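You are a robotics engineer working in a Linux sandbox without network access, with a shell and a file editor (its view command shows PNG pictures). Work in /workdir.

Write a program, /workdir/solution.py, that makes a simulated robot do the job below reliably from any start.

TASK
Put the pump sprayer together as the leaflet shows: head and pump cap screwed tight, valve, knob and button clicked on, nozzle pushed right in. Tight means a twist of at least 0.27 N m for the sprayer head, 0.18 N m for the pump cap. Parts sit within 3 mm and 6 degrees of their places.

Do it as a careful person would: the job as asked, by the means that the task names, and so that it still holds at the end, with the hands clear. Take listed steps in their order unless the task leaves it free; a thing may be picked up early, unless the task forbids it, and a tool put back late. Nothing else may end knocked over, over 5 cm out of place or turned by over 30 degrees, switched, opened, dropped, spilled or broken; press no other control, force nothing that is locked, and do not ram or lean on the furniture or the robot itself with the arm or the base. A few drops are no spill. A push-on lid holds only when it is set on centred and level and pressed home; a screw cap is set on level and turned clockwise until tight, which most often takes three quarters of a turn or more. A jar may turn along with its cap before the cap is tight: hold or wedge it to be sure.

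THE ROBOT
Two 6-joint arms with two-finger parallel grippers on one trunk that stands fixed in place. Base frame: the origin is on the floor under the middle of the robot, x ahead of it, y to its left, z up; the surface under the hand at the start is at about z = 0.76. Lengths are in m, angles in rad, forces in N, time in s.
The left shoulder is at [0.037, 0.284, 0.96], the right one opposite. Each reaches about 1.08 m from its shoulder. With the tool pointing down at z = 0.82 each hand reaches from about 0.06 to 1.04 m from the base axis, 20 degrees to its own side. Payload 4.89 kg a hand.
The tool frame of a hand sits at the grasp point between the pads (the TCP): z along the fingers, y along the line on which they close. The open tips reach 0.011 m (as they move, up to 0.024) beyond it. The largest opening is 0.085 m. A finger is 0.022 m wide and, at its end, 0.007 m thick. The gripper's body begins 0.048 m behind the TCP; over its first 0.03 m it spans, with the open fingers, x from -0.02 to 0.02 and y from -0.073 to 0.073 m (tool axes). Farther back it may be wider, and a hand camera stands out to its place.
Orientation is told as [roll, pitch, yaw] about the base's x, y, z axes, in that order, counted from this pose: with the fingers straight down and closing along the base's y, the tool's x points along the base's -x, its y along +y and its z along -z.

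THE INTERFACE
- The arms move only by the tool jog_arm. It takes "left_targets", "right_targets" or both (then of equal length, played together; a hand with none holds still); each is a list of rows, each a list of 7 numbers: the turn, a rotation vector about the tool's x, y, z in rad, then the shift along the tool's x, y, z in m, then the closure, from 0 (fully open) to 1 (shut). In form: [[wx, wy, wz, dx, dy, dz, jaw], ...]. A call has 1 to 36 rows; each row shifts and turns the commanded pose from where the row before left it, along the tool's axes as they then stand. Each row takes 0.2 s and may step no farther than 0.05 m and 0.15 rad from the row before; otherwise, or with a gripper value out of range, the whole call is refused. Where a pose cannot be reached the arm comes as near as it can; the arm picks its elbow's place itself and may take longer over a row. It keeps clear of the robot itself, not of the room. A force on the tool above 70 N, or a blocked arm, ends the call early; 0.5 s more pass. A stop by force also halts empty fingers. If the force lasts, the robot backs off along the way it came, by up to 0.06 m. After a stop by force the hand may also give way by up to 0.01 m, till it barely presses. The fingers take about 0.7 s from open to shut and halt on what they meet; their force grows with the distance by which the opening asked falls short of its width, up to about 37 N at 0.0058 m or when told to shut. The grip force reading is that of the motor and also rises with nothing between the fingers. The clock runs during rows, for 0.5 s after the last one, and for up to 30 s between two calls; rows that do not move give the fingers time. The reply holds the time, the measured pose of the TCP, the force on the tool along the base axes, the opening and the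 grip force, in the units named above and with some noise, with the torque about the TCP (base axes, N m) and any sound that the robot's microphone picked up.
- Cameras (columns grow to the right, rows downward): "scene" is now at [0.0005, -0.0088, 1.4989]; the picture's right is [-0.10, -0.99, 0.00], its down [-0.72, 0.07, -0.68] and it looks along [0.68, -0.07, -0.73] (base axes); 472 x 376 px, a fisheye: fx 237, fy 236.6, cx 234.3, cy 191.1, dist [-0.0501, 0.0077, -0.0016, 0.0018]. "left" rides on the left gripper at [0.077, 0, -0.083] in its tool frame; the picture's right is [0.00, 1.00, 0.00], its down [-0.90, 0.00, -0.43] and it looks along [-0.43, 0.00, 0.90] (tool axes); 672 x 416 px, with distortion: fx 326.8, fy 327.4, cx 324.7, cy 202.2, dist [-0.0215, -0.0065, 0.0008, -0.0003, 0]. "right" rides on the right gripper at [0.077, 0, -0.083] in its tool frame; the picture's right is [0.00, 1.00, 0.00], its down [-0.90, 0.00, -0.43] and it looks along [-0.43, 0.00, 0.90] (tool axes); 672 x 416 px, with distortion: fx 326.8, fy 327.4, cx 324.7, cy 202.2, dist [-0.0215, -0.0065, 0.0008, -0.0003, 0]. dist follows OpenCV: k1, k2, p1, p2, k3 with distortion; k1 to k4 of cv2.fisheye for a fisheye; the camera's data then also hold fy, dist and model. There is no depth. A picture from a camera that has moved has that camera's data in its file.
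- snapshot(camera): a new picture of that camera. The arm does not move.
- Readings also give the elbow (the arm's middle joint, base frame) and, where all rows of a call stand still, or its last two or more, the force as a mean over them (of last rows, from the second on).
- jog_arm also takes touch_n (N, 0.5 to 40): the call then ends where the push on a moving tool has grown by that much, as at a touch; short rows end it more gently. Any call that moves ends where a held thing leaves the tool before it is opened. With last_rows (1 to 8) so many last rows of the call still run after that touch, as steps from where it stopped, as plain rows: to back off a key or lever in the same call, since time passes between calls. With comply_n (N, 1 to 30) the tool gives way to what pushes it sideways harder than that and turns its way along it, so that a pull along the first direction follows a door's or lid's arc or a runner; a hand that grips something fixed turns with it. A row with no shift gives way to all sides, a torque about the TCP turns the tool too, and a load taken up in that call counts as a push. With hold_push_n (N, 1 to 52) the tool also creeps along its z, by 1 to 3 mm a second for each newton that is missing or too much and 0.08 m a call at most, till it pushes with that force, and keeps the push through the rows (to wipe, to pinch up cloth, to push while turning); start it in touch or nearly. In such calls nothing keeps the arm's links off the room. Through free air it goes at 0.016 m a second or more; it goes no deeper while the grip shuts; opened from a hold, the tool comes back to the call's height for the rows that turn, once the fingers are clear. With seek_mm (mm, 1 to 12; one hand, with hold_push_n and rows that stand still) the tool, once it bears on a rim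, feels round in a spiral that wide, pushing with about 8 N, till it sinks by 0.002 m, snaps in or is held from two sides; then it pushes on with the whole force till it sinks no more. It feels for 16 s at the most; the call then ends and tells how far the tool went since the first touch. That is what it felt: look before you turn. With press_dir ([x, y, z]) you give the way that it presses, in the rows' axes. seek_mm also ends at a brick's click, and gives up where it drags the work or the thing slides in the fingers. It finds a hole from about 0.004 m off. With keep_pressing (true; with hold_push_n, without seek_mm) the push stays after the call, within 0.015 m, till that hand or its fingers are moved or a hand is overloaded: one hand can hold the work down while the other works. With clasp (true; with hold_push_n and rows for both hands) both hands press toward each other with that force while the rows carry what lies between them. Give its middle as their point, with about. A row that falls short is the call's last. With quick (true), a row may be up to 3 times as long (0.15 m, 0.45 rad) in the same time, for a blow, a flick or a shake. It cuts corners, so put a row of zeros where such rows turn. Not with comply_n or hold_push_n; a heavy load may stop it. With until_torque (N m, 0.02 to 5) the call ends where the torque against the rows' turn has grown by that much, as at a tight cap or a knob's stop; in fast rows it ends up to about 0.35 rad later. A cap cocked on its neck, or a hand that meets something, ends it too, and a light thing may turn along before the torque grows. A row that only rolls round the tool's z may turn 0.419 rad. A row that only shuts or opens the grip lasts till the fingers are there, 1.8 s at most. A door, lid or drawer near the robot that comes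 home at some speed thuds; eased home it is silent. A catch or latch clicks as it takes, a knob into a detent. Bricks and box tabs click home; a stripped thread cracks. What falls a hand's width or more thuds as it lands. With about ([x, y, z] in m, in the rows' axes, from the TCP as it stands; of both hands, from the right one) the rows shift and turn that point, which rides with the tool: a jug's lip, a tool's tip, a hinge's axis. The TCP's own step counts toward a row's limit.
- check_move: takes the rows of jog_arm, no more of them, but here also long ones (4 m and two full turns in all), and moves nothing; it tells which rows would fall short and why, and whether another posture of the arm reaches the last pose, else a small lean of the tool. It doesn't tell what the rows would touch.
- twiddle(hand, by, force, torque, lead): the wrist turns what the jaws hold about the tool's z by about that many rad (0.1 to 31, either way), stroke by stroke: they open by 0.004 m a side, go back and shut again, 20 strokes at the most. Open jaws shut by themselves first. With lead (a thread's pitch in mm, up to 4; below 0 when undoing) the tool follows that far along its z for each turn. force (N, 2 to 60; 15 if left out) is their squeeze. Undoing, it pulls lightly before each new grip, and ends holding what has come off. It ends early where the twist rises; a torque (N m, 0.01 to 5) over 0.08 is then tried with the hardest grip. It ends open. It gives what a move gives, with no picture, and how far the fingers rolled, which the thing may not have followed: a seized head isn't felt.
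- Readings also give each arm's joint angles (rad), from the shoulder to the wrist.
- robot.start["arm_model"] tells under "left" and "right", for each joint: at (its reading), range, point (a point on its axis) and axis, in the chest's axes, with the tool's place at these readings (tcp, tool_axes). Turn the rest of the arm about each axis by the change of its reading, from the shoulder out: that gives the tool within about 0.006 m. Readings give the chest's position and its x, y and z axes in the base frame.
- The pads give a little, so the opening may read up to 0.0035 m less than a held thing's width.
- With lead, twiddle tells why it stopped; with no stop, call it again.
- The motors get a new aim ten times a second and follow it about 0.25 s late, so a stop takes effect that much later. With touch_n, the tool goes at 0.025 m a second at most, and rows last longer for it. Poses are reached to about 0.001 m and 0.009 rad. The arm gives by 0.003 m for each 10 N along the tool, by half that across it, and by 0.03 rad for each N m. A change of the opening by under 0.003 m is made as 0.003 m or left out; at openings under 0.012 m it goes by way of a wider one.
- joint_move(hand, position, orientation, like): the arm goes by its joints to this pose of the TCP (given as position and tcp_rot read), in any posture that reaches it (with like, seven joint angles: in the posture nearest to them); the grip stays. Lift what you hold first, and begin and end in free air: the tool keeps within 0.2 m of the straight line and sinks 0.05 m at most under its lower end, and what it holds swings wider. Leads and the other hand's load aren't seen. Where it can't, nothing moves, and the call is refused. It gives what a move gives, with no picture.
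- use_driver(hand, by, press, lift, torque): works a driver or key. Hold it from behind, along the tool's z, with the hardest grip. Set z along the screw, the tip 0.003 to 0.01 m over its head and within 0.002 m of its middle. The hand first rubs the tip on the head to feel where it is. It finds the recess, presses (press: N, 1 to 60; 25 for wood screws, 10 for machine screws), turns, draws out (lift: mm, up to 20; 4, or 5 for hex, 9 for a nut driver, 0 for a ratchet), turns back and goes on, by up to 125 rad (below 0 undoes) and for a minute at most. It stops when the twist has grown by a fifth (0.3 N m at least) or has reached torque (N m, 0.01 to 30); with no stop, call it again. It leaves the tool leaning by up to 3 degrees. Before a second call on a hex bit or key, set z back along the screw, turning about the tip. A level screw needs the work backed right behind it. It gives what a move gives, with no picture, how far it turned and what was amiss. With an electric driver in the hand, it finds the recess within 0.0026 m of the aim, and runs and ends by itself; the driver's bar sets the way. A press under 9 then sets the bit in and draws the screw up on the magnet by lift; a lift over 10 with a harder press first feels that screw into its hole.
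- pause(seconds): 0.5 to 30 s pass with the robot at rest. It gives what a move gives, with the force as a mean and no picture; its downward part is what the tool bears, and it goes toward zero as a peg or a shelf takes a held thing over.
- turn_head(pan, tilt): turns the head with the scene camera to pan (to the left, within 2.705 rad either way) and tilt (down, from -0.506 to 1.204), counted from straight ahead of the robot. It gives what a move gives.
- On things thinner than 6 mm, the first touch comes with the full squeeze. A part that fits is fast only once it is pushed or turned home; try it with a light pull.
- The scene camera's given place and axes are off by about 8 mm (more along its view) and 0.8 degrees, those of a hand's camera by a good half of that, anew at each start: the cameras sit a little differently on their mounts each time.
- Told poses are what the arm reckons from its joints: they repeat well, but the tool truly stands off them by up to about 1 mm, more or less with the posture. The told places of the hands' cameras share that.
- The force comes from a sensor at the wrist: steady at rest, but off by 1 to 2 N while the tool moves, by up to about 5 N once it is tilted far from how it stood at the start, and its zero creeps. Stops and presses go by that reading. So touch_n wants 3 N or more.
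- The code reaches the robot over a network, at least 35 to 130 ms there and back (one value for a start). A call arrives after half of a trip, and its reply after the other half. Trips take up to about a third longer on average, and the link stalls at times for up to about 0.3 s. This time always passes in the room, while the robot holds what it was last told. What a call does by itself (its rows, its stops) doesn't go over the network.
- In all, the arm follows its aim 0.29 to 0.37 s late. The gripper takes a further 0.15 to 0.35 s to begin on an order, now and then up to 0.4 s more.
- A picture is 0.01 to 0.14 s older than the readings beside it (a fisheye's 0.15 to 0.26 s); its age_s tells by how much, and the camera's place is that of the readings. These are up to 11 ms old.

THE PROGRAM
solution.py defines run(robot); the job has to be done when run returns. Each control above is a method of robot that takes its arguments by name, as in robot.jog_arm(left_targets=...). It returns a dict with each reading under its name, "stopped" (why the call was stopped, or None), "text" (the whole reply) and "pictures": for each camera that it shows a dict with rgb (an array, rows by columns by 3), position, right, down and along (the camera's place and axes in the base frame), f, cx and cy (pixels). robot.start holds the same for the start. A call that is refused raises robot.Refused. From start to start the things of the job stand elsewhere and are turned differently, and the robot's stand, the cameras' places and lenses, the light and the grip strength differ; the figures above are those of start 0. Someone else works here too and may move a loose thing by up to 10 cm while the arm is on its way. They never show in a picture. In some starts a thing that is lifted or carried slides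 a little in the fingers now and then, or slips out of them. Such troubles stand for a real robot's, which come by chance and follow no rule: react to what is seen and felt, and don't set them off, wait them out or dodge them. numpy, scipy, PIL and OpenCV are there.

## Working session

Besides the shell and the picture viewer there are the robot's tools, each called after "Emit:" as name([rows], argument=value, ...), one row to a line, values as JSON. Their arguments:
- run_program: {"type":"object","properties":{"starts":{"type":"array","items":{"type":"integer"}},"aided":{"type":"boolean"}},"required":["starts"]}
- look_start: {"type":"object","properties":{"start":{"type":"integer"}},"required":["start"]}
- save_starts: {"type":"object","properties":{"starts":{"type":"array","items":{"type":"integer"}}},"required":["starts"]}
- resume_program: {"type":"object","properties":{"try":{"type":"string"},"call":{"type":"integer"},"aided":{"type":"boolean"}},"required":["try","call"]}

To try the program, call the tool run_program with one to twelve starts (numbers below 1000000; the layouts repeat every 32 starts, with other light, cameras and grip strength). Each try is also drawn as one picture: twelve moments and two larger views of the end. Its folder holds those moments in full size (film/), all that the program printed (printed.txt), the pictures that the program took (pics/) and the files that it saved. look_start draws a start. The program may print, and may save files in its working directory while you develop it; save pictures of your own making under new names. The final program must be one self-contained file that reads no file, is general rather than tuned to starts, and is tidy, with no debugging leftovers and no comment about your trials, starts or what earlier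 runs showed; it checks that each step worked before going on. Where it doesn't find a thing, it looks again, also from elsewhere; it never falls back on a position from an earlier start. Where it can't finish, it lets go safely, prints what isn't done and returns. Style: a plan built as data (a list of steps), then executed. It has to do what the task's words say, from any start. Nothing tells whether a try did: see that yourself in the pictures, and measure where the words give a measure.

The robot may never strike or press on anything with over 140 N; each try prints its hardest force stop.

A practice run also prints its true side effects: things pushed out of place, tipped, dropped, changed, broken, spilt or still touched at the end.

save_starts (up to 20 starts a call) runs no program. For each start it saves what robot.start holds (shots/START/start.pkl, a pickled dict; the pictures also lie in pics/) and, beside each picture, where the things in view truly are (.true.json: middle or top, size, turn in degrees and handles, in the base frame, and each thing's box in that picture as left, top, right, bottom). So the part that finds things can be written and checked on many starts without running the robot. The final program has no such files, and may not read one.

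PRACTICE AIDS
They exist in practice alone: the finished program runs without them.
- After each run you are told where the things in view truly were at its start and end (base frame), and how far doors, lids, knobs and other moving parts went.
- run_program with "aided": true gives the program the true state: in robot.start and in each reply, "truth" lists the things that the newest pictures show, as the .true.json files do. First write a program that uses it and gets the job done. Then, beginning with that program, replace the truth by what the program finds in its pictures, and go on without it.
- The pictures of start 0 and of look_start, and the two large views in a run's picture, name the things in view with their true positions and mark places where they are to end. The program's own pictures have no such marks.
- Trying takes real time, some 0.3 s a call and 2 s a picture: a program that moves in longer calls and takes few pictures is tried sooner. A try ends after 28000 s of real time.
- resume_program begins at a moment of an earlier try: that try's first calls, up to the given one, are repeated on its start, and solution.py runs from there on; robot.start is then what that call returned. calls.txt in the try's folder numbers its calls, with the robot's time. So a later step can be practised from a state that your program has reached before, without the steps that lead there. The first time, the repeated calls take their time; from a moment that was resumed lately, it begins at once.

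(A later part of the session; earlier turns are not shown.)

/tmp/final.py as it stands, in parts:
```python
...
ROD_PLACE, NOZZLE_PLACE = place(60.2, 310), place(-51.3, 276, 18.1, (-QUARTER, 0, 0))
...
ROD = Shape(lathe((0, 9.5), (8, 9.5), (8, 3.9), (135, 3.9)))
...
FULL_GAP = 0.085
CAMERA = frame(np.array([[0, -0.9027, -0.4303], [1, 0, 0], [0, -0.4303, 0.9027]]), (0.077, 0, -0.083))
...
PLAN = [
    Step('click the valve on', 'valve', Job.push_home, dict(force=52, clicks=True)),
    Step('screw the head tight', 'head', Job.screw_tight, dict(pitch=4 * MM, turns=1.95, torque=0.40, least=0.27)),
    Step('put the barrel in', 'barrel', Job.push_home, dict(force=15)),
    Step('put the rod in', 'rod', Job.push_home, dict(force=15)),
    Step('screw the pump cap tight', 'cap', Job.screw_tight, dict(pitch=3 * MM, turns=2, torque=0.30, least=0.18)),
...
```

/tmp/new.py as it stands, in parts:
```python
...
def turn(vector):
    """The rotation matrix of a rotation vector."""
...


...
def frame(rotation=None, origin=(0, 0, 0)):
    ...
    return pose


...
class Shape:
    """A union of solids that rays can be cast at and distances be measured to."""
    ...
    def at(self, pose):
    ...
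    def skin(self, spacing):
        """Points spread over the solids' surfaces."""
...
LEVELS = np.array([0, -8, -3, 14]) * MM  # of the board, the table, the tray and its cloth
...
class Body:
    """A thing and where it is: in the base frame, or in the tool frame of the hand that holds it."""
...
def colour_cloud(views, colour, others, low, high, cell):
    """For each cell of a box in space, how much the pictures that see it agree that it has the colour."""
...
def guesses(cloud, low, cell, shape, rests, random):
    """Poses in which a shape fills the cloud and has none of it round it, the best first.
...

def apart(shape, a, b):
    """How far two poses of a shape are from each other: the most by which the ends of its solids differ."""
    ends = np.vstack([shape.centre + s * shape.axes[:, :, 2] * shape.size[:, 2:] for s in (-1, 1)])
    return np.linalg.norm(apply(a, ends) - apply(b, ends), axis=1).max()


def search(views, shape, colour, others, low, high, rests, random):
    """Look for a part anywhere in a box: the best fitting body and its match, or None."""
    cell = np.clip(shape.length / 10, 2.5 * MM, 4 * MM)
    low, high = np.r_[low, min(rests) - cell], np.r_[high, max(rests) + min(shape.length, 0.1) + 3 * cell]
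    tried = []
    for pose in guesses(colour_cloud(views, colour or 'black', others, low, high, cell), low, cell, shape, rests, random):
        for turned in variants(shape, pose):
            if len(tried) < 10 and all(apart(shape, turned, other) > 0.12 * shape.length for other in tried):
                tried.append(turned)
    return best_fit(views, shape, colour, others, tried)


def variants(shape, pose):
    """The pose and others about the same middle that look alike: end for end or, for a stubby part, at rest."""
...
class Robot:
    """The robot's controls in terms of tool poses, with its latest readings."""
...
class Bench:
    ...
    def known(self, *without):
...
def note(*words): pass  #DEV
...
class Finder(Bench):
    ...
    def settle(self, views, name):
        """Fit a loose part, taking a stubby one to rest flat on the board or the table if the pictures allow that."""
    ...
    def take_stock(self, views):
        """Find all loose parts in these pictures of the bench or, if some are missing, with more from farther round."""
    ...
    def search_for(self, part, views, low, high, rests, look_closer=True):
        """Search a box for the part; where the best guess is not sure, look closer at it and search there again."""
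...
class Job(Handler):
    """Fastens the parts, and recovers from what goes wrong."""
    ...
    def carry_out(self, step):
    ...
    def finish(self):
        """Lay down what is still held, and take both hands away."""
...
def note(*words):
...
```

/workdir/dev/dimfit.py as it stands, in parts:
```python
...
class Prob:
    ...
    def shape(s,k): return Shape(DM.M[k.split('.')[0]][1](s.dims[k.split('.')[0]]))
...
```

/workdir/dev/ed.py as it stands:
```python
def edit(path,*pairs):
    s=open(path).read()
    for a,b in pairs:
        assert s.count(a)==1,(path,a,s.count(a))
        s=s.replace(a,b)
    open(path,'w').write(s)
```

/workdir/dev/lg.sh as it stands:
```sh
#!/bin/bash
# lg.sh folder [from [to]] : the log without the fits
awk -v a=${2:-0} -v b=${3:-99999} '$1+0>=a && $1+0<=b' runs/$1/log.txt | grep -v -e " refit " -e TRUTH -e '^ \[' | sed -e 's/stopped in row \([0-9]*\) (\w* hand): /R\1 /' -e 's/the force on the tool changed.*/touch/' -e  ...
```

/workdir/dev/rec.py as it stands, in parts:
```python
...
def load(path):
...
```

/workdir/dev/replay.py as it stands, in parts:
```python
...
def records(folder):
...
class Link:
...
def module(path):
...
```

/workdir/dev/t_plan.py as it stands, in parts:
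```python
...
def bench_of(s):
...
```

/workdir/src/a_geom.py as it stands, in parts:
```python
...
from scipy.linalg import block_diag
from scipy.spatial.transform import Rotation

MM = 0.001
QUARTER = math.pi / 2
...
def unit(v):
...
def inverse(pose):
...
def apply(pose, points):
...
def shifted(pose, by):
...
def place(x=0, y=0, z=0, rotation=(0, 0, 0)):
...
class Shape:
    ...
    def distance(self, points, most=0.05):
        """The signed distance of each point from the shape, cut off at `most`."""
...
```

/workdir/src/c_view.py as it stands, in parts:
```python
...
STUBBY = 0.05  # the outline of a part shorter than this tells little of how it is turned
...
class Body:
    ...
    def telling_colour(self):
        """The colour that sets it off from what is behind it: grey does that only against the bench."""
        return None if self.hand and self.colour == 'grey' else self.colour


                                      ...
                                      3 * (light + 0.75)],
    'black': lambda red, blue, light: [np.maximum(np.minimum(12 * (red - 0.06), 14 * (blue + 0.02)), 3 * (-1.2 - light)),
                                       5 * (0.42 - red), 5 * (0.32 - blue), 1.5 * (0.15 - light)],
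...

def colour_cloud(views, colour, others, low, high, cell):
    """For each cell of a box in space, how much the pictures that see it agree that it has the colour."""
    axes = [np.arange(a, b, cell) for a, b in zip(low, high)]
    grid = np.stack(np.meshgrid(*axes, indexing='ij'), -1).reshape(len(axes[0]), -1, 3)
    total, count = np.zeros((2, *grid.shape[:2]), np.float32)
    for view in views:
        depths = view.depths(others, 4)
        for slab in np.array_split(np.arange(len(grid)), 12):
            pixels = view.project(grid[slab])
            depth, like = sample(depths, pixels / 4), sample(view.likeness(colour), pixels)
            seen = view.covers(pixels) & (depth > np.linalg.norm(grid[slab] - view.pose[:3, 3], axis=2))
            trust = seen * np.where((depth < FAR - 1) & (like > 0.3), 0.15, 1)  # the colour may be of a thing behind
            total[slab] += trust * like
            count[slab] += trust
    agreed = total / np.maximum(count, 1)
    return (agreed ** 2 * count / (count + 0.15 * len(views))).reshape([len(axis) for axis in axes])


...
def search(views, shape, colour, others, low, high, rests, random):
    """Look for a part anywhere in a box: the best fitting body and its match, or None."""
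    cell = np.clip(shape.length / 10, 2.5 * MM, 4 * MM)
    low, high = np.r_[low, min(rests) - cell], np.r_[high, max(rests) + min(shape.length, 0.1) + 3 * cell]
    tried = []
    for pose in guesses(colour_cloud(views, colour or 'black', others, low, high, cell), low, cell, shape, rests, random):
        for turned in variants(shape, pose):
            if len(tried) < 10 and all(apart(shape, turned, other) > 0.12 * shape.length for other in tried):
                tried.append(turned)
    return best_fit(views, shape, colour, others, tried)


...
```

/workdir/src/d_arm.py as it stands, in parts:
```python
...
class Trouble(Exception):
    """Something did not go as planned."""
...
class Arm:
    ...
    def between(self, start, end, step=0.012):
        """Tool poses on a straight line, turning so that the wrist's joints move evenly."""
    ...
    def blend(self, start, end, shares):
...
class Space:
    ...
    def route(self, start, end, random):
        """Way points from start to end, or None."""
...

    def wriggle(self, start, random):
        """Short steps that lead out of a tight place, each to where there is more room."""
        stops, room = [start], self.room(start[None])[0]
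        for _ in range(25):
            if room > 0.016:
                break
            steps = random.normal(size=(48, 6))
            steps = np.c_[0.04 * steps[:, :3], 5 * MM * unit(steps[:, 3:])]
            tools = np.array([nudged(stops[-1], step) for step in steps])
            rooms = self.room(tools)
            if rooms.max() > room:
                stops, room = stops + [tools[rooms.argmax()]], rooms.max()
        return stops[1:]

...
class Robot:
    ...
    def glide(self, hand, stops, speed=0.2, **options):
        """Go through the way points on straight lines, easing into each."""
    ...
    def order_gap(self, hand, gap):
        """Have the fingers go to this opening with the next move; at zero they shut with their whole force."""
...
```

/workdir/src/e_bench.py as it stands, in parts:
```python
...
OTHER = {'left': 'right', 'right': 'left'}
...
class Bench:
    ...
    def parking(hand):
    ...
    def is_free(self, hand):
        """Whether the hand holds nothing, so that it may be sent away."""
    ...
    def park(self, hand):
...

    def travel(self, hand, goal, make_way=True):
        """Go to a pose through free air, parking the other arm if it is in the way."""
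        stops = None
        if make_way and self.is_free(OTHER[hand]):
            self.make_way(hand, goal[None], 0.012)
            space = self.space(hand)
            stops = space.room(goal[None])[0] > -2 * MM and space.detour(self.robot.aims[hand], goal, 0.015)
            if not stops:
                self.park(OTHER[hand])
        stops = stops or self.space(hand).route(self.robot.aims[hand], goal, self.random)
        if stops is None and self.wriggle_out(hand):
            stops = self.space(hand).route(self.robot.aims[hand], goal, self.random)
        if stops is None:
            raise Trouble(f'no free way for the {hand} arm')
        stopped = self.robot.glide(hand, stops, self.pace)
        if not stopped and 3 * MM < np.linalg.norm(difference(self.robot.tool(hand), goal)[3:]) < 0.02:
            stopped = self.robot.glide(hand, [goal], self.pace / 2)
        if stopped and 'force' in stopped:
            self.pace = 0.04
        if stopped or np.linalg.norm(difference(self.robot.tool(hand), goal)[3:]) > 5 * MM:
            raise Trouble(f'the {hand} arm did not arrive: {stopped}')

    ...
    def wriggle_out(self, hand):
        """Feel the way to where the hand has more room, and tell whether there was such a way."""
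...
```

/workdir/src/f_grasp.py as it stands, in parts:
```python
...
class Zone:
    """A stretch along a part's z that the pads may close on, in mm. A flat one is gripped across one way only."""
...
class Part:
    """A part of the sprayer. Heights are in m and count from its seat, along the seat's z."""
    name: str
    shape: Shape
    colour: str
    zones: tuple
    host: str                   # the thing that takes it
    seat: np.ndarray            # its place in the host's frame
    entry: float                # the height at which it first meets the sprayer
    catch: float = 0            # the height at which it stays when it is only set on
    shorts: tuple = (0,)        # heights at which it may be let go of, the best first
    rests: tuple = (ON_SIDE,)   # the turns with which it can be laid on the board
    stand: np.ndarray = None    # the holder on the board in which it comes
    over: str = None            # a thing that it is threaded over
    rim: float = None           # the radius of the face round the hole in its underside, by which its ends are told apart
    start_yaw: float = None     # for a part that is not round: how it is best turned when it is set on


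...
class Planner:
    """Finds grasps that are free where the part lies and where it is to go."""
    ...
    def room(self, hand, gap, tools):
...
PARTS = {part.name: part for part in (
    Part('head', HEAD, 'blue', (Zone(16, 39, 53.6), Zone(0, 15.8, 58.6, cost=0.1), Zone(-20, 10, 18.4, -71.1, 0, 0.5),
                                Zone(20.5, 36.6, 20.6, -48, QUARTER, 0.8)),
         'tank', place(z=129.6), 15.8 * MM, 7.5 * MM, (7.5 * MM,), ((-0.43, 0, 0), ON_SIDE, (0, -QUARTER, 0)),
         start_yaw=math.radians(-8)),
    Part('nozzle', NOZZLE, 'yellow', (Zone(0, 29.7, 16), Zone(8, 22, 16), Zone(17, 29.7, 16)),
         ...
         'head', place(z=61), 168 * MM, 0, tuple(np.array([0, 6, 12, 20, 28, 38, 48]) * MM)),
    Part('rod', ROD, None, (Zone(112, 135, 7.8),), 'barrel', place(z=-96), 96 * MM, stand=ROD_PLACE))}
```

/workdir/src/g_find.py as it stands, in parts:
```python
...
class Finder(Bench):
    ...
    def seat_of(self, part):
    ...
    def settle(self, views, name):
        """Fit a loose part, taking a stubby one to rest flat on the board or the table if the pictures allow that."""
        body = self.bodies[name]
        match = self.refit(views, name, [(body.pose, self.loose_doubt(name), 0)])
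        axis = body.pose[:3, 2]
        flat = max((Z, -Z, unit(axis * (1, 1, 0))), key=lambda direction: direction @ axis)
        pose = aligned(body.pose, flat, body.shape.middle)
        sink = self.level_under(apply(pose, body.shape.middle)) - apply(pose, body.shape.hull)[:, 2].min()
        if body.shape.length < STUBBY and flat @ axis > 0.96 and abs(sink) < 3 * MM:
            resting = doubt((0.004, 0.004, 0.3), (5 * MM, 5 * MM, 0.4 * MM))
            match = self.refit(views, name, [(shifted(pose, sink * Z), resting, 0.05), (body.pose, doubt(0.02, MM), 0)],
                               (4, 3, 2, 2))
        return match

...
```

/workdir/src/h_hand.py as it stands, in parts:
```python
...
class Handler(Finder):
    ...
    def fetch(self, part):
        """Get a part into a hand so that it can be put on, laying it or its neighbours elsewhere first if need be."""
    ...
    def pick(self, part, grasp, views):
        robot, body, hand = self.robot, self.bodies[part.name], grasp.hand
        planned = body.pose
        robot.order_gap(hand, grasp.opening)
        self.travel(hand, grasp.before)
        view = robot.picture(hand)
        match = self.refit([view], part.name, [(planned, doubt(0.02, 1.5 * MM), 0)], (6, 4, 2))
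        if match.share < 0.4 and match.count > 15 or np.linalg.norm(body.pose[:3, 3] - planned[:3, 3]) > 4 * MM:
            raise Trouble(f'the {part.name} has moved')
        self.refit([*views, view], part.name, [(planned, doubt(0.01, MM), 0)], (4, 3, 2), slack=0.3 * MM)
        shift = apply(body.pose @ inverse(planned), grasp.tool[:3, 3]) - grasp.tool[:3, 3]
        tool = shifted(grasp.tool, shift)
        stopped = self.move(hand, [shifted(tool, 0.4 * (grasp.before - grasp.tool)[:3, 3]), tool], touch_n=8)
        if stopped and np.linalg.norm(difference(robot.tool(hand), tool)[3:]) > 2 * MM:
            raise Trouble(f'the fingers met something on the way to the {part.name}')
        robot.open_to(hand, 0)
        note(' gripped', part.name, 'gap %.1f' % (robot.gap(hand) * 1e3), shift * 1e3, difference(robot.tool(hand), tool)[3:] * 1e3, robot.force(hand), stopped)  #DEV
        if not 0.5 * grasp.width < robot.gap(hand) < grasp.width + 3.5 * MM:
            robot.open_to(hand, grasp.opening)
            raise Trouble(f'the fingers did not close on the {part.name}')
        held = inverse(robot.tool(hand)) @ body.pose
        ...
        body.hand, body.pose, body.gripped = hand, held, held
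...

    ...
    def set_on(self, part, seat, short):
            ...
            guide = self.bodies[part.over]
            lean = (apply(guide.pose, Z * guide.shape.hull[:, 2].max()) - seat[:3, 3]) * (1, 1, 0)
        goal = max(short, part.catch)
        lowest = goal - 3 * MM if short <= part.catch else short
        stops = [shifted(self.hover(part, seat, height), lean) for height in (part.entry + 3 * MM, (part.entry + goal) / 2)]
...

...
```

View /tmp/o.png

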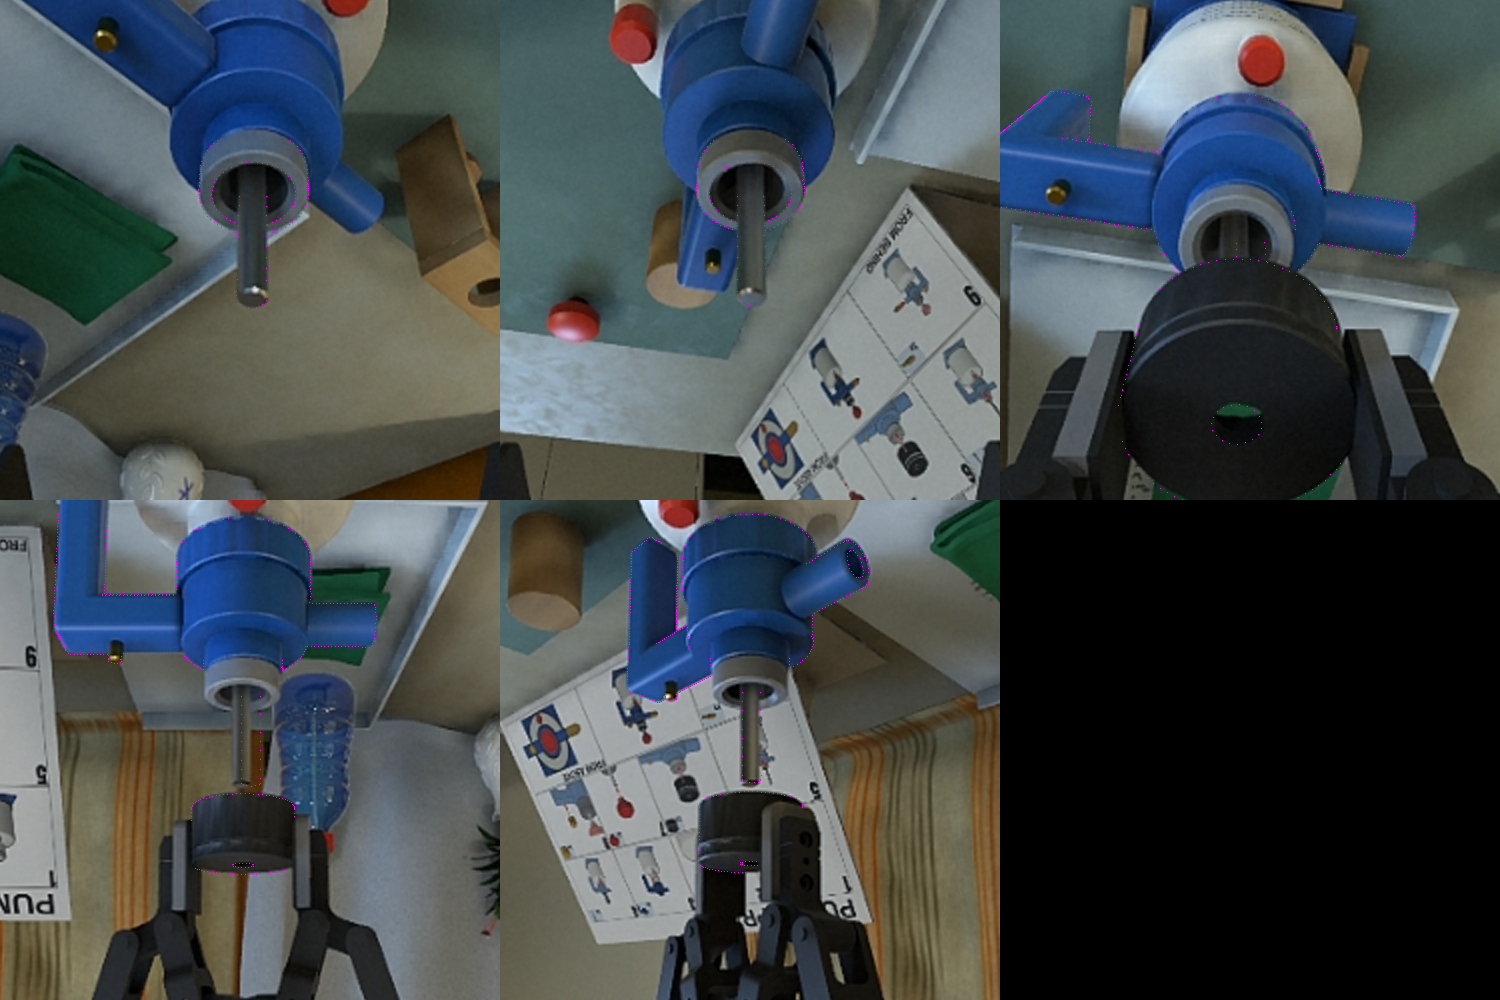

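```bash
cd /workdir; cp -r src /tmp/src_032; sed -n 1,24p src/a_geom.py; python - <<'E'
import sys; sys.path.insert(0,'dev')
from ed import edit
edit('src/c_view.py',
('''        """The colour that sets it off from what is behind it: grey does that only against the bench."""
        return None if self.hand and self.colour == 'grey' else self.colour
''','''        """The colour that sets it off from what is behind it: grey and steel do that only against the bench."""
        if self.colour == 'steel' and self.pose[2, 2] > 0.7 or self.hand and self.colour in ('grey', 'steel'):
            return None
        return self.colour
'''),
("""    'black': lambda""","""    'steel': lambda red, blue, light: [12 * (red - 0.09), 5 * (0.42 - red), 8 * (blue + 0.15), 5 * (0.32 - blue)],
    'black': lambda"""),
("colour or 'black', others","colour, others"))
edit('src/f_grasp.py',
("Part('rod', ROD, None, (Zone(112, 135, 7.8),), 'barrel', place(z=-96), 96 * MM, stand=ROD_PLACE))}",
 "Part('rod', ROD, 'steel', (Zone(112, 135, 7.8), Zone(65, 90, 7.8, cost=0.3), Zone(20, 45, 7.8, cost=0.3)),\n         'barrel', place(z=-96), 96 * MM, rests=((0, QUARTER + 0.044, 0),), stand=ROD_PLACE, droop=0.044))}"),
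("""    start_yaw: float = None ""","""    droop: float = 0            # for a part with one thick end: how far its z points down when it lies on its side
    start_yaw: float = None """))
edit('src/g_find.py',
('''        """Fit a loose part, taking a stubby one to rest flat on the board or the table if the pictures allow that."""
        body = self.bodies[name]
''','''        """Fit a loose part, taking a stubby or thin one to rest on the board or the table if the pictures allow that."""
        body, droop = self.bodies[name], PARTS[name].droop
'''),
("unit(axis * (1, 1, 0))), key=","unit(axis * (1, 1, 0)) - droop * Z), key="),
("""        if body.shape.length < STUBBY and flat @ axis > 0.96 and abs(sink) < 3 * MM:
""","""        if (body.shape.length < STUBBY or droop and abs(axis[2]) < 0.3) and flat @ axis > 0.96 and abs(sink) < 3 * MM:
"""))
edit('src/h_hand.py',
("""seat[:3, 3]) * (1, 1, 0)
""","""seat[:3, 3]) * (1, 1, 0)
            lean = unit(lean) * min(np.linalg.norm(lean), (1 + 4 * self.whim) * MM)  # a glint can feign a strong lean
"""),
("""        robot.order_gap(hand, grasp.opening)
""","""        robot.order_gap(hand, grasp.opening)
        self.park(OTHER[hand])
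"""))
edit('src/d_arm.py',
("""    def wriggle(self, start, random):""",'''    def safest(self, start, end, stops, spot, risk):
        """The free way through some of these stops that sums the least risk for a spot on the tool; or None."""
        nodes = np.array([start, end, *stops[self.room(stops) > 0.012]])
        probes = np.array([apply(node, np.array([spot, -0.07 * Z, CAMERA[:3, 3]])) for node in nodes])
        a, b = np.triu_indices(len(nodes), 1)
        lengths = np.linalg.norm(probes[a] - probes[b], axis=2).max(1)
        near = (lengths < 0.25) | (b == 1)
        a, b, lengths = a[near], b[near], lengths[near]
        lines = probes[a] + np.linspace(0.1, 0.9, 5)[:, None, None, None] * (probes[b] - probes[a])
        free = (self.things.distance(lines.reshape(-1, 3), 0.05).reshape(5, -1, 3) > (0.02, 0.04, 0.03)).all((0, 2))
        costs = np.zeros((len(nodes), len(nodes)))
        costs[a, b] = costs[b, a] = (risk(lines[:, :, 0]).mean(0) * lengths + 0.002) * free
        passes = functools.cache(lambda i, j: self.passes(nodes[i], nodes[j], 0.012))
        for _ in range(60):
            onward, path = dijkstra(costs, indices=1, return_predecessors=True)[1], [0]
            if onward[0] < 0:
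                break
            while path[-1] != 1:
                path.append(onward[path[-1]])
            blocked = [(i, j) for i, j in zip(path, path[1:]) if not passes(i, j)]
            if not blocked:
                return list(nodes[path[1:]])
            for i, j in blocked:
                costs[i, j] = costs[j, i] = 0
        return None

    def wriggle(self, start, random):'''))
edit('src/e_bench.py',
("""        stops = None
        if make_way and self.is_free(OTHER[hand]):
""","""        loads = [body for body in self.bodies.values() if body.hand == hand]
        stops = loads and self.careful_way(loads[0], goal)
        if not stops and make_way and self.is_free(OTHER[hand]):
"""),
("        if stops is None and self.wriggle_out(hand):","        if not stops and self.wriggle_out(hand):"),
("""        if stops is None:
            raise Trouble(f'no free way""","""        if not stops:
            raise Trouble(f'no free way"""),
("self.robot.glide(hand, stops, self.pace)\n","self.robot.glide(hand, stops, min(self.pace, 0.1) if loads else self.pace)\n"),
("""    def travel(self, hand, goal, make_way=True):""",'''    def careful_way(self, body, goal):
        """Way points that keep a held part low and away from the table's edge for as long as can be, or None."""
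        space, start, board = self.space(body.hand), self.robot.aims[body.hand], self.bodies['board'].pose
        middle = apply(body.pose, body.shape.middle)

        def risk(points):
            x, _, height = np.moveaxis((points - board[:3, 3]) @ board[:3, :3], -1, 0)
            return 0.03 + np.exp(-np.minimum(x + 0.15, 0.3 - x) / (1.5 * np.maximum(height, 0.01)))

        ends = apply(inverse(board), np.array([apply(tool, middle) for tool in (start, goal)]))
        low, high = ends.min(0), ends.max(0)
        spots = [*itertools.product((-0.06, 0, 0.05, 0.1), np.arange(low[1] - 0.1, high[1] + 0.12, 0.06)), *ends[:, :2]]
        heights = np.unique(np.round([low[2], low[2] + 0.04, low[2] + 0.1, high[2]], 2))
        stops = [shifted(tool, apply(board, (*spot, height)) - apply(tool, middle))
                 for tool in space.arm.blend(start, goal, np.array([0, 0.5, 1])) for spot in spots for height in heights]
        return space.safest(start, goal, np.array(stops), middle, risk)

    def travel(self, hand, goal, make_way=True):'''))
s=open('src/a_geom.py').read()
s=s.replace("from scipy.spatial","from scipy.sparse.csgraph import dijkstra\nfrom scipy.spatial",1); open('src/a_geom.py','w').write(s)
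E
cat > dev/t_carry.py <<'E'
from t_plan import *
import h_hand, os
def risk_of(b,body,stops):
    arm=b.robot.arms[body.hand]; start=b.robot.aims[body.hand]; board=b.bodies['board'].pose; mid=apply(body.pose,body.shape.middle)
    P=np.array([apply(inverse(board)@t,mid) for a,c in zip([start]+stops,stops) for t in arm.between(a,c,.005)])
    r=np.minimum(1,np.exp(-np.minimum(P[:,0]+.15,.3-P[:,0])/(1.5*np.maximum(P[:,2],.01))))
    return r.mean(),len(P)*.005,P
def sim(s, names):
    b=bench_of(s); b.bodies['rod'].colour='steel'; out=[f'{s}']; t0=time.time()
    h_hand.note=lambda *w: None
    def carry(part,g,pose,lift):
        body=b.bodies[part.name]; keep=body.pose; held=inverse(g.tool)@keep; body.hand=g.hand; body.pose=held
        tools={g.hand:g.after[-1],OTHER[g.hand]:b.parking(OTHER[g.hand])}
        b.robot.tool=lambda h: tools[h]; b.robot.aims=tools; b.robot.gap=lambda h: g.width if h==g.hand else FULL_GAP; b.robot.closures[g.hand]=1
        goal=shifted(pose,lift)@inverse(held); t=time.process_time(); new=b.careful_way(body,goal); t=time.process_time()-t
        old=b.space(g.hand).route(tools[g.hand],goal,b.random)
        out.append(f'{part.name[:3]} %.2f/%.2f'%risk_of(b,body,old)[:2]+('>%.2f/%.2f'%risk_of(b,body,new)[:2]+f' n{len(new)}' if new else '>NONE')+' %.0fs'%t)
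        if os.environ.get('V') and new: print(part.name,np.array([apply(inverse(b.bodies['board'].pose)@x@held,body.shape.middle) for x in [tools[g.hand]]+new]).round(2).tolist())
        body.hand=None; body.pose=keep
    def pick(part,g,views): b.g=g
    def placing(part,goal):
        g=b.g; body=b.bodies[part.name]; return Planner(b,part,body.pose).placing(g.hand,inverse(body.pose)@g.tool,g.width,goal)[0]
    def lay(part,goals):
        pose=placing(part,goals[0]); carry(part,b.g,pose,.05*Z); out.append('L'); b.bodies[part.name].pose=pose
    b.look_closely=lambda p: []; b.pick=pick; b.lay_down=lay; b.is_well_held=lambda p: True
    for st in PLAN:
        p=PARTS[st.part]
        if st.part in names:
            out.append('|'); b.fetch(p); carry(p,b.g,placing(p,b.g.goal),b.g.goal.way*(p.entry+.03))
        b.bodies[p.name].pose=b.seat_of(p); b.mounted.add(p.name)
    print(*out,flush=True)
for s in sys.argv[2:]: sim(int(s), sys.argv[1].split(','))
E
cd dev; (V=1 timeout 280 python t_carry.py valve,head,barrel,rod,cap,knob,button,nozzle 53 > /tmp/f1.txt 2>&1 & timeout 280 python t_carry.py valve,head,barrel,rod,cap,knob,button,nozzle 32 > /tmp/f2.txt 2>&1; wait); cat /tmp/f1.txt /tmp/f2.txt
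```

```text
import functools
import heapq
import itertools
import math
import re
from dataclasses import dataclass, field, replace

import cv2
import numpy as np
from scipy.linalg import block_diag
from scipy.spatial.transform import Rotation

MM = 0.001
QUARTER = math.pi / 2
X, Y, Z = np.eye(3)
HANDS = ('left', 'right')


# ---------------------------------------------------------------- frames

def unit(v):
    return v / np.maximum(np.linalg.norm(v, axis=-1, keepdims=True), 1e-12)


valve [[0.01, 0.1, 0.05], [0.01, 0.1, 0.09], [-0.0, 0.02, 0.16], [0.01, -0.0, 0.16]]
head [[0.08, -0.32, 0.07], [0.04, -0.28, 0.07]]
head [[0.04, -0.28, 0.07], [0.1, -0.2, 0.11], [0.05, -0.02, 0.18], [0.04, -0.01, 0.18]]
barrel [[-0.08, -0.03, 0.06], [-0.06, -0.01, 0.1], [0.05, 0.0, 0.3]]
button [[-0.01, 0.19, 0.05], [-0.06, 0.14, 0.05], [-0.06, 0.08, 0.05], [-0.06, -0.04, 0.15], [0.05, -0.06, 0.21]]
nozzle [[-0.05, 0.28, 0.06], [0.0, 0.26, 0.06], [-0.0, 0.14, 0.06], [0.04, 0.12, 0.16]]
53 | val 0.51/0.49>0.40/0.39 n3 0s | hea 0.20/0.35>0.20/0.35 n1 0s L hea 0.46/0.43>0.32/0.36 n3 2s | bar 0.73/0.52>0.64/0.42 n2 0s | rod 0.57/0.51>NONE 1s | cap 0.57/0.37>NONE 1s | kno 0.56/0.42>NONE 1s | but 0.67/0.53>0.45/0.47 n4 1s | noz 0.39/0.28>0.26/0.39 n3 0s
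32 | val 0.54/0.48>0.47/0.48 n1 0s | hea 0.25/0.47>0.16/0.46 n2 1s L hea 0.51/0.49>0.34/0.70 n3 1s | bar 0.64/0.75>0.61/0.64 n3 1s | rod 0.57/0.51>NONE 1s | cap 0.66/0.37>NONE 1s | kno 0.64/0.42>0.44/0.49 n3 1s | but 0.77/0.64>0.44/0.68 n7 1s | noz 0.39/0.30>0.26/0.39 n3 0s
```

```bash
cd /workdir; python - <<'E'
import sys; sys.path.insert(0,'dev')
from ed import edit
edit('src/d_arm.py',("for _ in range(60):\n            onward","for _ in range(400):\n            onward"),("lengths + 0.002)","lengths + 0.0015)"))
edit('src/e_bench.py',("0.03 + np.exp(-np.minimum(x + 0.15, 0.3 - x) / (1.5 * np.maximum(height, 0.01)))","0.015 + np.exp(-np.minimum(x + 0.15, 0.33 - x) / (0.7 * np.maximum(height, 0.01)))"))
edit('dev/t_carry.py',("(1.5*np","(.7*np"),(".3-P",".33-P"))
E
cd dev; (V=1 timeout 280 python t_carry.py valve,head,barrel,rod,cap,knob,button,nozzle 53 > /tmp/f1.txt 2>&1 & timeout 280 python t_carry.py valve,head,barrel,rod,cap,knob,button,nozzle 32 > /tmp/f2.txt 2>&1; wait); cat /tmp/f1.txt /tmp/f2.txt
```

```text
valve [[0.01, 0.1, 0.05], [0.0, 0.14, 0.05], [-0.0, 0.02, 0.16], [0.01, -0.0, 0.16]]
head [[0.08, -0.32, 0.07], [0.04, -0.28, 0.07]]
head [[0.04, -0.28, 0.07], [0.1, -0.2, 0.11], [0.05, -0.02, 0.18], [0.04, -0.01, 0.18]]
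barrel [[-0.08, -0.03, 0.06], [-0.06, -0.07, 0.1], [0.05, 0.0, 0.3]]
rod [[0.06, 0.31, 0.11], [0.1, 0.26, 0.21], [0.1, 0.14, 0.21], [0.05, -0.0, 0.29]]
cap [[-0.03, -0.22, 0.06], [0.05, -0.2, 0.1], [0.1, -0.14, 0.16], [0.05, -0.02, 0.27], [0.05, -0.0, 0.27]]
knob [[-0.07, -0.33, 0.06], [0.1, -0.31, 0.06], [0.1, -0.25, 0.06], [0.1, -0.19, 0.16], [0.05, -0.0, 0.27]]
button [[-0.01, 0.19, 0.05], [-0.06, 0.14, 0.05], [-0.06, 0.08, 0.05], [-0.06, 0.02, 0.09], [-0.06, -0.04, 0.05], [-0.06, -0.1, 0.05], [0.05, -0.16, 0.05], [0.1, -0.16, 0.15], [0.05, -0.06, 0.21]]
nozzle [[-0.05, 0.28, 0.06], [0.0, 0.26, 0.06], [-0.0, 0.14, 0.06], [0.04, 0.12, 0.16]]
53 | val 0.25/0.49>0.09/0.36 n3 0s | hea 0.03/0.35>0.03/0.35 n1 0s L hea 0.20/0.43>0.09/0.36 n3 1s | bar 0.52/0.52>0.39/0.45 n2 1s | rod 0.31/0.51>0.22/0.43 n3 4s | cap 0.31/0.37>0.16/0.41 n4 1s | kno 0.29/0.42>0.11/0.60 n4 1s | but 0.45/0.53>0.10/0.77 n8 2s | noz 0.14/0.28>0.06/0.39 n3 0s
32 | val 0.27/0.48>0.10/0.52 n3 0s | hea 0.05/0.47>0.02/0.46 n2 1s L hea 0.24/0.49>0.07/0.78 n4 1s | bar 0.41/0.75>0.34/0.70 n3 1s | rod 0.31/0.51>0.19/0.47 n4 4s | cap 0.42/0.37>0.15/0.47 n3 1s | kno 0.39/0.42>0.13/0.61 n3 1s | but 0.59/0.64>0.17/0.68 n7 1s | noz 0.13/0.30>0.06/0.39 n3 0s
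```

```bash
cd /workdir; sed -i 's/(-0.06, 0, 0.05, 0.1), np.arange/(-0.06, -0.01, 0.04, 0.08), np.arange/' src/e_bench.py; python dev/build.py dev /tmp/new.py; cat > /tmp/r4.py <<'E'
import sys; sys.path.insert(0,'/workdir/dev')
from replay import *
import time
m=module('/tmp/new.py'); m.note=lambda *w: print(*w)
close,survey,B=pickle.load(open('/tmp/rod125.pkl','rb'))
link=Link('/workdir/runs/032_start125',0); j=m.Job(m.Robot(link))
S=dict(board=m.BOARD,tank=m.TANK,room=m.ROOM,leaflet=m.LEAFLET,**{n:p.shape for n,p in m.PARTS.items()})
j.bodies={n:m.Body(S[n],p,m.PARTS[n].colour if n in m.PARTS else None) for n,(p,h) in B.items() if n!='rod'}; j.mounted={'valve','head','barrel'}
board=j.bodies['board'].pose; rod=m.PARTS['rod']
for k in range(3):
    t=time.time(); j.bodies.pop('rod',None)
    j.search_for(rod,survey,board[:2,3]-(0.2,0.5),board[:2,3]+(0.24,0.5),board[2,3]+m.LEVELS[:2],False); print(time.time()-t)
j.settle(close,'rod'); print(m.apply(j.bodies['rod'].pose,np.array([[0,0,0],[0,0,.0675],[0,0,.135]])).ravel()*1e3)
def pick(part,g,views): j.g=g
def lay(part,goals):
    g=j.g; body=j.bodies[part.name]; body.pose=m.Planner(j,part,body.pose).placing(g.hand,m.inverse(body.pose)@g.tool,g.width,goals[0])[0]; print('laid',part.name,body.pose[:3,2:].T*1e3)
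j.look_closely=lambda p: []; j.pick=pick; j.lay_down=lay; j.is_well_held=lambda p: True
t=time.time(); j.fetch(rod); print(time.time()-t)
# other lying places for rod and nozzle
rng=np.random.default_rng(1); m.note=lambda *w: print(' '.join(map(str,w[1:4])),end='; ')
import copy
keep={n:b.pose for n,b in j.bodies.items()}
for name in ['rod']*6+['nozzle']*4:
    for n,p in keep.items(): j.bodies[n].pose=p
    part=m.PARTS[name]
    if name=='nozzle':
        for n in ('rod','cap','knob','button'): j.bodies[n].pose=j.seat_of(m.PARTS[n]); j.mounted.add(n)
    things=m.Shape([s for b in j.known(name) for s in b.shape.at(b.pose)])
    while True:
        pose=board@m.frame(m.turn(m.Z*rng.uniform(0,6.3))@m.turn(part.rests[0]),(rng.uniform(-.1,.1),rng.uniform(-.15,.3),0))
        pts=m.apply(pose,part.shape.hull); pose=m.shifted(pose,m.Z*(board[2,3]-pts[:,2].min())); pts=m.apply(pose,part.shape.skin(.004))
        if things.distance(pts+.002*m.Z).min()>.001 and np.abs(m.apply(m.inverse(board),pts)[:,0]).max()<.125: break
    j.bodies[name].pose=pose; t=time.time(); print('\n',name,'gap %.0f'%(things.distance(pts+.004*m.Z).min()*1e3),end=' ')
    try: j.fetch(part)
    except m.Trouble as e: print('FAIL',end='')
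    print('%.0fs'%(time.time()-t),end='')
E
timeout 400 python /tmp/r4.py
```

```text
 search rod 0.54/551 [ 0.   1.   0.   0.5 -0.2  0.8]
2.648747682571411
 search rod 0.57/519 [ 0.   1.   0.   0.5 -0.3  0.8]
2.399609088897705
 search rod 0.55/510 [ 0.  -1.   0.1  0.5 -0.   0.8]
2.3652896881103516
  refit rod 2 0.72+0.00/83
  refit rod 2 0.69+0.05/89 0.72+0.00/83
[ 507.1  -22.   769.6  505.2  -89.5  766.6  503.4 -156.9  763.7]
Traceback (most recent call last):
  File "/tmp/r4.py", line 18, in <module>
    t=time.time(); j.fetch(rod); print(time.time()-t)
                   ~~~~~~~^^^^^
  File "/tmp/new.py", line 1890, in fetch
    raise Trouble(f'the {part.name} cannot be gripped so that it could be put on')
sol.Trouble: the rod cannot be gripped so that it could be put on
```

```bash
cd /workdir; python - <<'E'
import sys; sys.path.insert(0,'dev')
from ed import edit
edit('src/a_geom.py',("from scipy.sparse.csgraph","from scipy.ndimage import map_coordinates, uniform_filter\nfrom scipy.sparse.csgraph"))
edit('src/c_view.py',
("def apart(shape, a, b):",'''def rod_guesses(black, steel, low, cell):
    """Poses with the rod's piston on a spot in the black cloud and its shaft on a line in the steel one, the best first."""
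    spots = (uniform_filter(black, 3) - uniform_filter(black, 9)).ravel()
    best = np.argsort(-spots)[:120]
    pistons = low + cell * np.column_stack(np.unravel_index(best, black.shape))
    turns = np.array([turn(Z * yaw) @ turn(Y * (QUARTER - rise)) for yaw in np.radians(np.arange(0, 360, 2))
                      for rise in (-0.3, -0.15, -0.044, 0.1, 0.25, 0.45, 0.7, 1)])
    shaft = np.array([[(0, side, z) for z in range(15, 130, 10)] for side in (0, -10, 10)]) * MM
    lines = np.einsum('tij,snj->istn', turns, shaft)
    scores = []
    for piston, spot in zip(pistons, spots[best]):
        on, *beside = map_coordinates(steel, (lines + (piston - low)[:, None, None, None]) / cell, order=1)
        scores.append(spot * np.mean(on - np.maximum(*beside), axis=1))
    order = np.unravel_index(np.argsort(-np.ravel(scores))[:300], (len(pistons), len(turns)))
    return [frame(turns[t], pistons[p]) @ place(z=-4) for p, t in zip(*order)]


def apart(shape, a, b):'''),
("""    tried = []
    for pose in guesses(colour_cloud(views, colour, others, low, high, cell), low, cell, shape, rests, random):
        for turned in variants(shape, pose):
            if len(tried) < 10 and all(apart(shape, turned, other) > 0.12 * shape.length for other in tried):
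                tried.append(turned)
""","""    cloud, tried = colour_cloud(views, colour, others, low, high, cell), []
    if shape is ROD:
        poses = rod_guesses(colour_cloud(views, 'black', others, low, high, cell), cloud, low, cell)
    else:
        poses = (turned for pose in guesses(cloud, low, cell, shape, rests, random) for turned in variants(shape, pose))
    for pose in poses:
        if len(tried) < 10 and all(apart(shape, pose, other) > 0.12 * shape.length for other in tried):
            tried.append(pose)
"""))
E
python dev/build.py dev /tmp/new.py; sed -i 's/for k in range(3):/for k in range(1):/' /tmp/r4.py; sed -i "s/^for k in range(1):/bf=m.best_fit\ndef best_fit(v,s,c,o,tried):\n    print([m.apply(p,s.middle).round(2).tolist() for p in tried]); return bf(v,s,c,o,tried)\nm.best_fit=best_fit\nfor k in range(1):/" /tmp/r4.py; timeout 500 python /tmp/r4.py
```

```text
[[0.64, 0.07, 0.78], [0.65, 0.07, 0.77], [0.65, 0.07, 0.78], [0.65, 0.07, 0.79], [0.65, 0.07, 0.8], [0.65, 0.07, 0.77]]
 search rod 0.56/540 [-0.4  0.9 -0.1  0.7  0.   0.8]
3.68375563621521
  refit rod 2 0.64+0.00/330
  refit rod 2 0.62+0.05/328 0.65+0.00/330
[675.9  11.2 778.  645.9  71.6 774.7 616.  132.  771.3]
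 grasp button right w 19+18 slant 15 lean 16 cost 2.19 short 1 1
laid button [[  -1.2    1.4 1000. ]
 [ 655.8 -421.   768.4]]
 grasp rod left w 8+18 slant 90 lean 3 cost 2.99 short 1 1
laid rod [[-999.    -2.   -45.2]
 [ 682.4   -0.8  777.7]]
 grasp rod left w 8+18 slant 90 lean 3 cost 2.14 short 0 1
17.579895734786987

 rod gap 15 rod right w 8+18 slant 90 lean 3 cost 2.26 short 1; laid rod [[-705.  -707.9  -43.9]
 [ 643.4 -353.2  778.1]]
rod right w 8+18 slant 90 lean 3 cost 1.91 short 0; 6s
 rod gap 7 rod left w 8+18 slant 90 lean 3 cost 2.41 short 0; 1s
 rod gap 18 rod left w 8+18 slant 75 lean 18 cost 1.38 short 0; 0s
 rod gap 26 rod left w 8+18 slant 90 lean 3 cost 1.94 short 0; 0s
 rod gap 40 rod left w 8+18 slant 90 lean 2 cost 1.93 short 0; 0s
 rod gap 50 rod left w 8+18 slant 90 lean 2 cost 1.93 short 0; 0s
 nozzle gap 12 nozzle right w 16+18 slant 105 lean 15 cost 2.17 short 0; 1s
 nozzle gap 11 nozzle right w 16+18 slant 105 lean 15 cost 2.73 short 10; 1s
 nozzle gap 29 nozzle right w 16+18 slant 75 lean 15 cost 2.06 short 0; 1s
 nozzle gap 44 nozzle right w 16+18 slant 90 lean 0 cost 1.75 short 0; 0s
```

```bash
cd /workdir
python - <<'E'
import sys,pickle; sys.path.insert(0,'/workdir/dev')
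from replay import *
m=module('/tmp/new.py')
close,survey,B=pickle.load(open('/tmp/rod125.pkl','rb'))
rel={n:(m.inverse(B['tank'][0])@B[n][0]).round(5).tolist() for n in ('valve','head','barrel')}
st=records('/workdir/runs/032_start125')[0][2]
am={h:{k:np.array(v).tolist() for k,v in st['arm_model'][h].items()} for h in st['arm_model']}
open('/workdir/dev/x_resume.py','w').write(f'''
def run(robot):
    robot.start.setdefault('arm_model', {am})
    robot.start.setdefault('chest position', {list(map(float,st['chest position']))})
    job = Job(Robot(robot))
    job.park('left')
    views = job.survey()
    for n, p in {rel}.items():
        job.bodies[n] = Body(PARTS[n].shape, job.bodies['tank'].pose @ np.array(p), PARTS[n].colour); job.mounted.add(n)
    job.take_stock(views)
    for step in PLAN[3:]:
        note('=====', step.text, job)
        job.carry_out(step)
    job.finish()
''')
E
sed -i "s/    job.park('left')/    job.robot.glide('left', [shifted(job.robot.tool('left'), (-0.1, 0.25, 0.03))])/" dev/x_resume.py; EXTRA=dev/x_resume.py python dev/build.py dev
```

```text
(no output)
```

Emit:
resume_program(try="032_start125", call=202)

```text
start 125: the program ran to its end; ended at 1776 s after 509 calls; force stops 0; side effects: none; picture: runs/033_start125/film.png
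truly, at the start (base frame, m): pump barrel middle [0.591, 0.257, 0.78], turned 49.0 degrees; piston rod middle [0.695, 0.21, 0.835], turned -90.0 degrees; spray nozzle middle [0.584, 0.182, 0.786], turned 180.0 degrees; relief valve middle [0.611, 0.016, 0.776], turned -154.0 degrees; sprayer head middle [0.676, -0.413, 0.794], turned 169.0 degrees; pump cap middle [0.62, -0.26, 0.78], turned 33.0 degrees; pump knob middle [0.542, -0.317, 0.783], turned -176.0 degrees; thumb button middle [0.636, 0.13, 0.775], turned 59.0 degrees; sprayer leaflet middle [0.889, -0.46, 0.893], turned -92.0 degrees; sprayer tank middle [0.68, -0.1, 0.84], turned -90.0 degrees; sprayer board middle [0.635, -0.1, 0.816], turned -90.0 degrees
truly, at the end (base frame, m): piston rod middle [0.681, -0.101, 0.93], turned -12.0 degrees; spray nozzle middle [0.68, -0.038, 0.925], turned -180.0 degrees; relief valve middle [0.641, -0.101, 0.889], turned 149.0 degrees; sprayer head middle [0.681, -0.113, 0.902], turned -90.0 degrees; pump cap middle [0.681, -0.101, 0.952], turned 19.0 degrees; pump knob middle [0.681, -0.101, 1.001], turned -150.0 degrees; thumb button middle [0.681, -0.156, 0.943], turned 110.0 degrees
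truly, parts that move: trigger turns from 0 (shut) to 22 (open) degrees: -0 at the start, -0 to -0 on the way, -0 at the end
put the rod in: the fingers met something on the way to the button
put the rod in: the rod cannot be gripped so that it could be put on
put the rod in: the right arm did not arrive: stopped in row 10 (right hand): the held thing left the tool; the commanded pose is now the measured one
put the rod in: the rod did not come up with the hand
put the rod in: the right arm did not arrive: stopped in row 29 (right hand): the held thing left the tool; the commanded pose is now the measured one
screw the pump cap tight: the cap has slipped in the fingers
```

```bash
cd /workdir; python dev/build.py final; W=200 dev/lg.sh 033_start125 0 260 | grep -v "in hand" | head -80; tail -12 runs/033_start125/log.txt | grep END
```

```text
 27 538 search knob 0.86/1362 [-0. 0. 1. 0.5 -0.3 0.8]
 27 538 search button 0.86/695 [ 0. -0. 1. 0.6 0.1 0.8]
 27 538 search cap 0.88/986 [ 0. 0. 1. 0.6 -0.3 0.8]
 27 538 search rod 0.60/703 [-0.4 0.9 -0.1 0.7 0. 0.8]
 27 538 ===== put the rod in
 32 566 lies rod [675.4 11.3 780.2] tilt 103.9
 36 586 lies button [636.6 129.2 768.5] tilt 0.0
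 36 586 grasp button right w 19+18 slant 0 lean 0 cost 2.09 short 1 1
 40 602 TROUBLE rod the fingers met something on the way to the button | R8 touch
 63 654 search rod 0.54/530 [-0.4 0.9 -0.1 0.7 0. 0.8]
 69 671 search rod 0.51/515 [-0.4 0.9 -0.1 0.7 0. 0.8]
 93 711 search rod 0.51/832 [-0.4 0.9 -0. 0.7 0. 0.8]
 99 737 search rod 0.56/517 [-0.4 0.9 -0.1 0.7 0. 0.8]
 104 749 lies rod [676.2 9.8 777.1] tilt 92.8
 108 770 lies button [636.4 129.2 768.5] tilt 0.0
 108 770 grasp button right w 19+18 slant 15 lean 15 cost 2.19 short 1 1
 113 785 gripped button gap 18.8 [ 0.1 -0.1 0.5] [ 0.6 0. -0.1] [ 0.4 -1.5 -0.9] None
 124 819 lies rod [674.3 10.4 779.3] tilt 102.3
 124 819 TROUBLE rod the rod cannot be gripped so that it could be put on | None []
 146 876 search rod 0.53/534 [-0.4 0.9 -0. 0.7 0. 0.8]
 157 904 lies rod [675.9 9.4 777.4] tilt 92.5
 157 904 grasp rod right w 8+7 slant 90 lean 2 cost 4.39 short 0 1
 157 904 grasp rod right w 8+7 slant 90 lean 2 cost 3.71 short 1 1
 162 924 gripped rod gap 7.6 [ 0.5 0.2 -0.7] [0.2 0.4 0.8] [-1. -1.1 -0.4] None
 164 930 TROUBLE rod the right arm did not arrive: R10 the held thing left the tool; the commanded pose is now the measured one | stopped in row 10 (right hand): the held thing left the tool; the comm
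 188 981 search rod 0.66/507 [-0.9 0.4 -0. 0.7 0. 0.8]
 193 1000 lies rod [726.8 9.6 777.6] tilt 92.9
 193 1000 grasp rod right w 8+18 slant 90 lean 3 cost 3.50 short 0 1
 193 1000 grasp rod right w 8+18 slant 90 lean 3 cost 2.93 short 1 1
 198 1018 gripped rod gap 8.1 [-0.1 0.3 -0.4] [-0.2 0.2 -0.1] [-1.1 -1.1 0.9] None
 199 1020 TROUBLE rod the rod did not come up with the hand | R3 the held thing left the tool; the commanded pose is now the measured one []
 223 1071 search rod 0.68/501 [-0.9 0.3 -0. 0.7 0. 0.8]
 228 1090 lies rod [725.6 11.6 777.8] tilt 92.8
 228 1090 grasp rod right w 8+18 slant 90 lean 3 cost 4.63 short 0 1
 228 1090 grasp rod left w 8+18 slant 75 lean 18 cost 3.20 short 1 1
 233 1110 gripped rod gap 8.1 [-0.1 0.3 -0.3] [-0.3 -0.4 0.3] [-0.6 0.5 -0.1] None
 242 1129 lies rod [683.5 1. 778.1] tilt 92.1
 242 1129 grasp rod right w 8+18 slant 90 lean 2 cost 2.49 short 0 1
 247 1147 gripped rod gap 8.1 [ 0.7 -0.4 -0.5] [-0.4 -0. -0.3] [-0.3 -0.5 0.2] None
 250 1159 TROUBLE rod the right arm did not arrive: R29 the held thing left the tool; the commanded pose is now the measured one | stopped in row 29 (right hand): the held thing left the tool; the com
 509 1776 END real 2082 s cpu 156
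```

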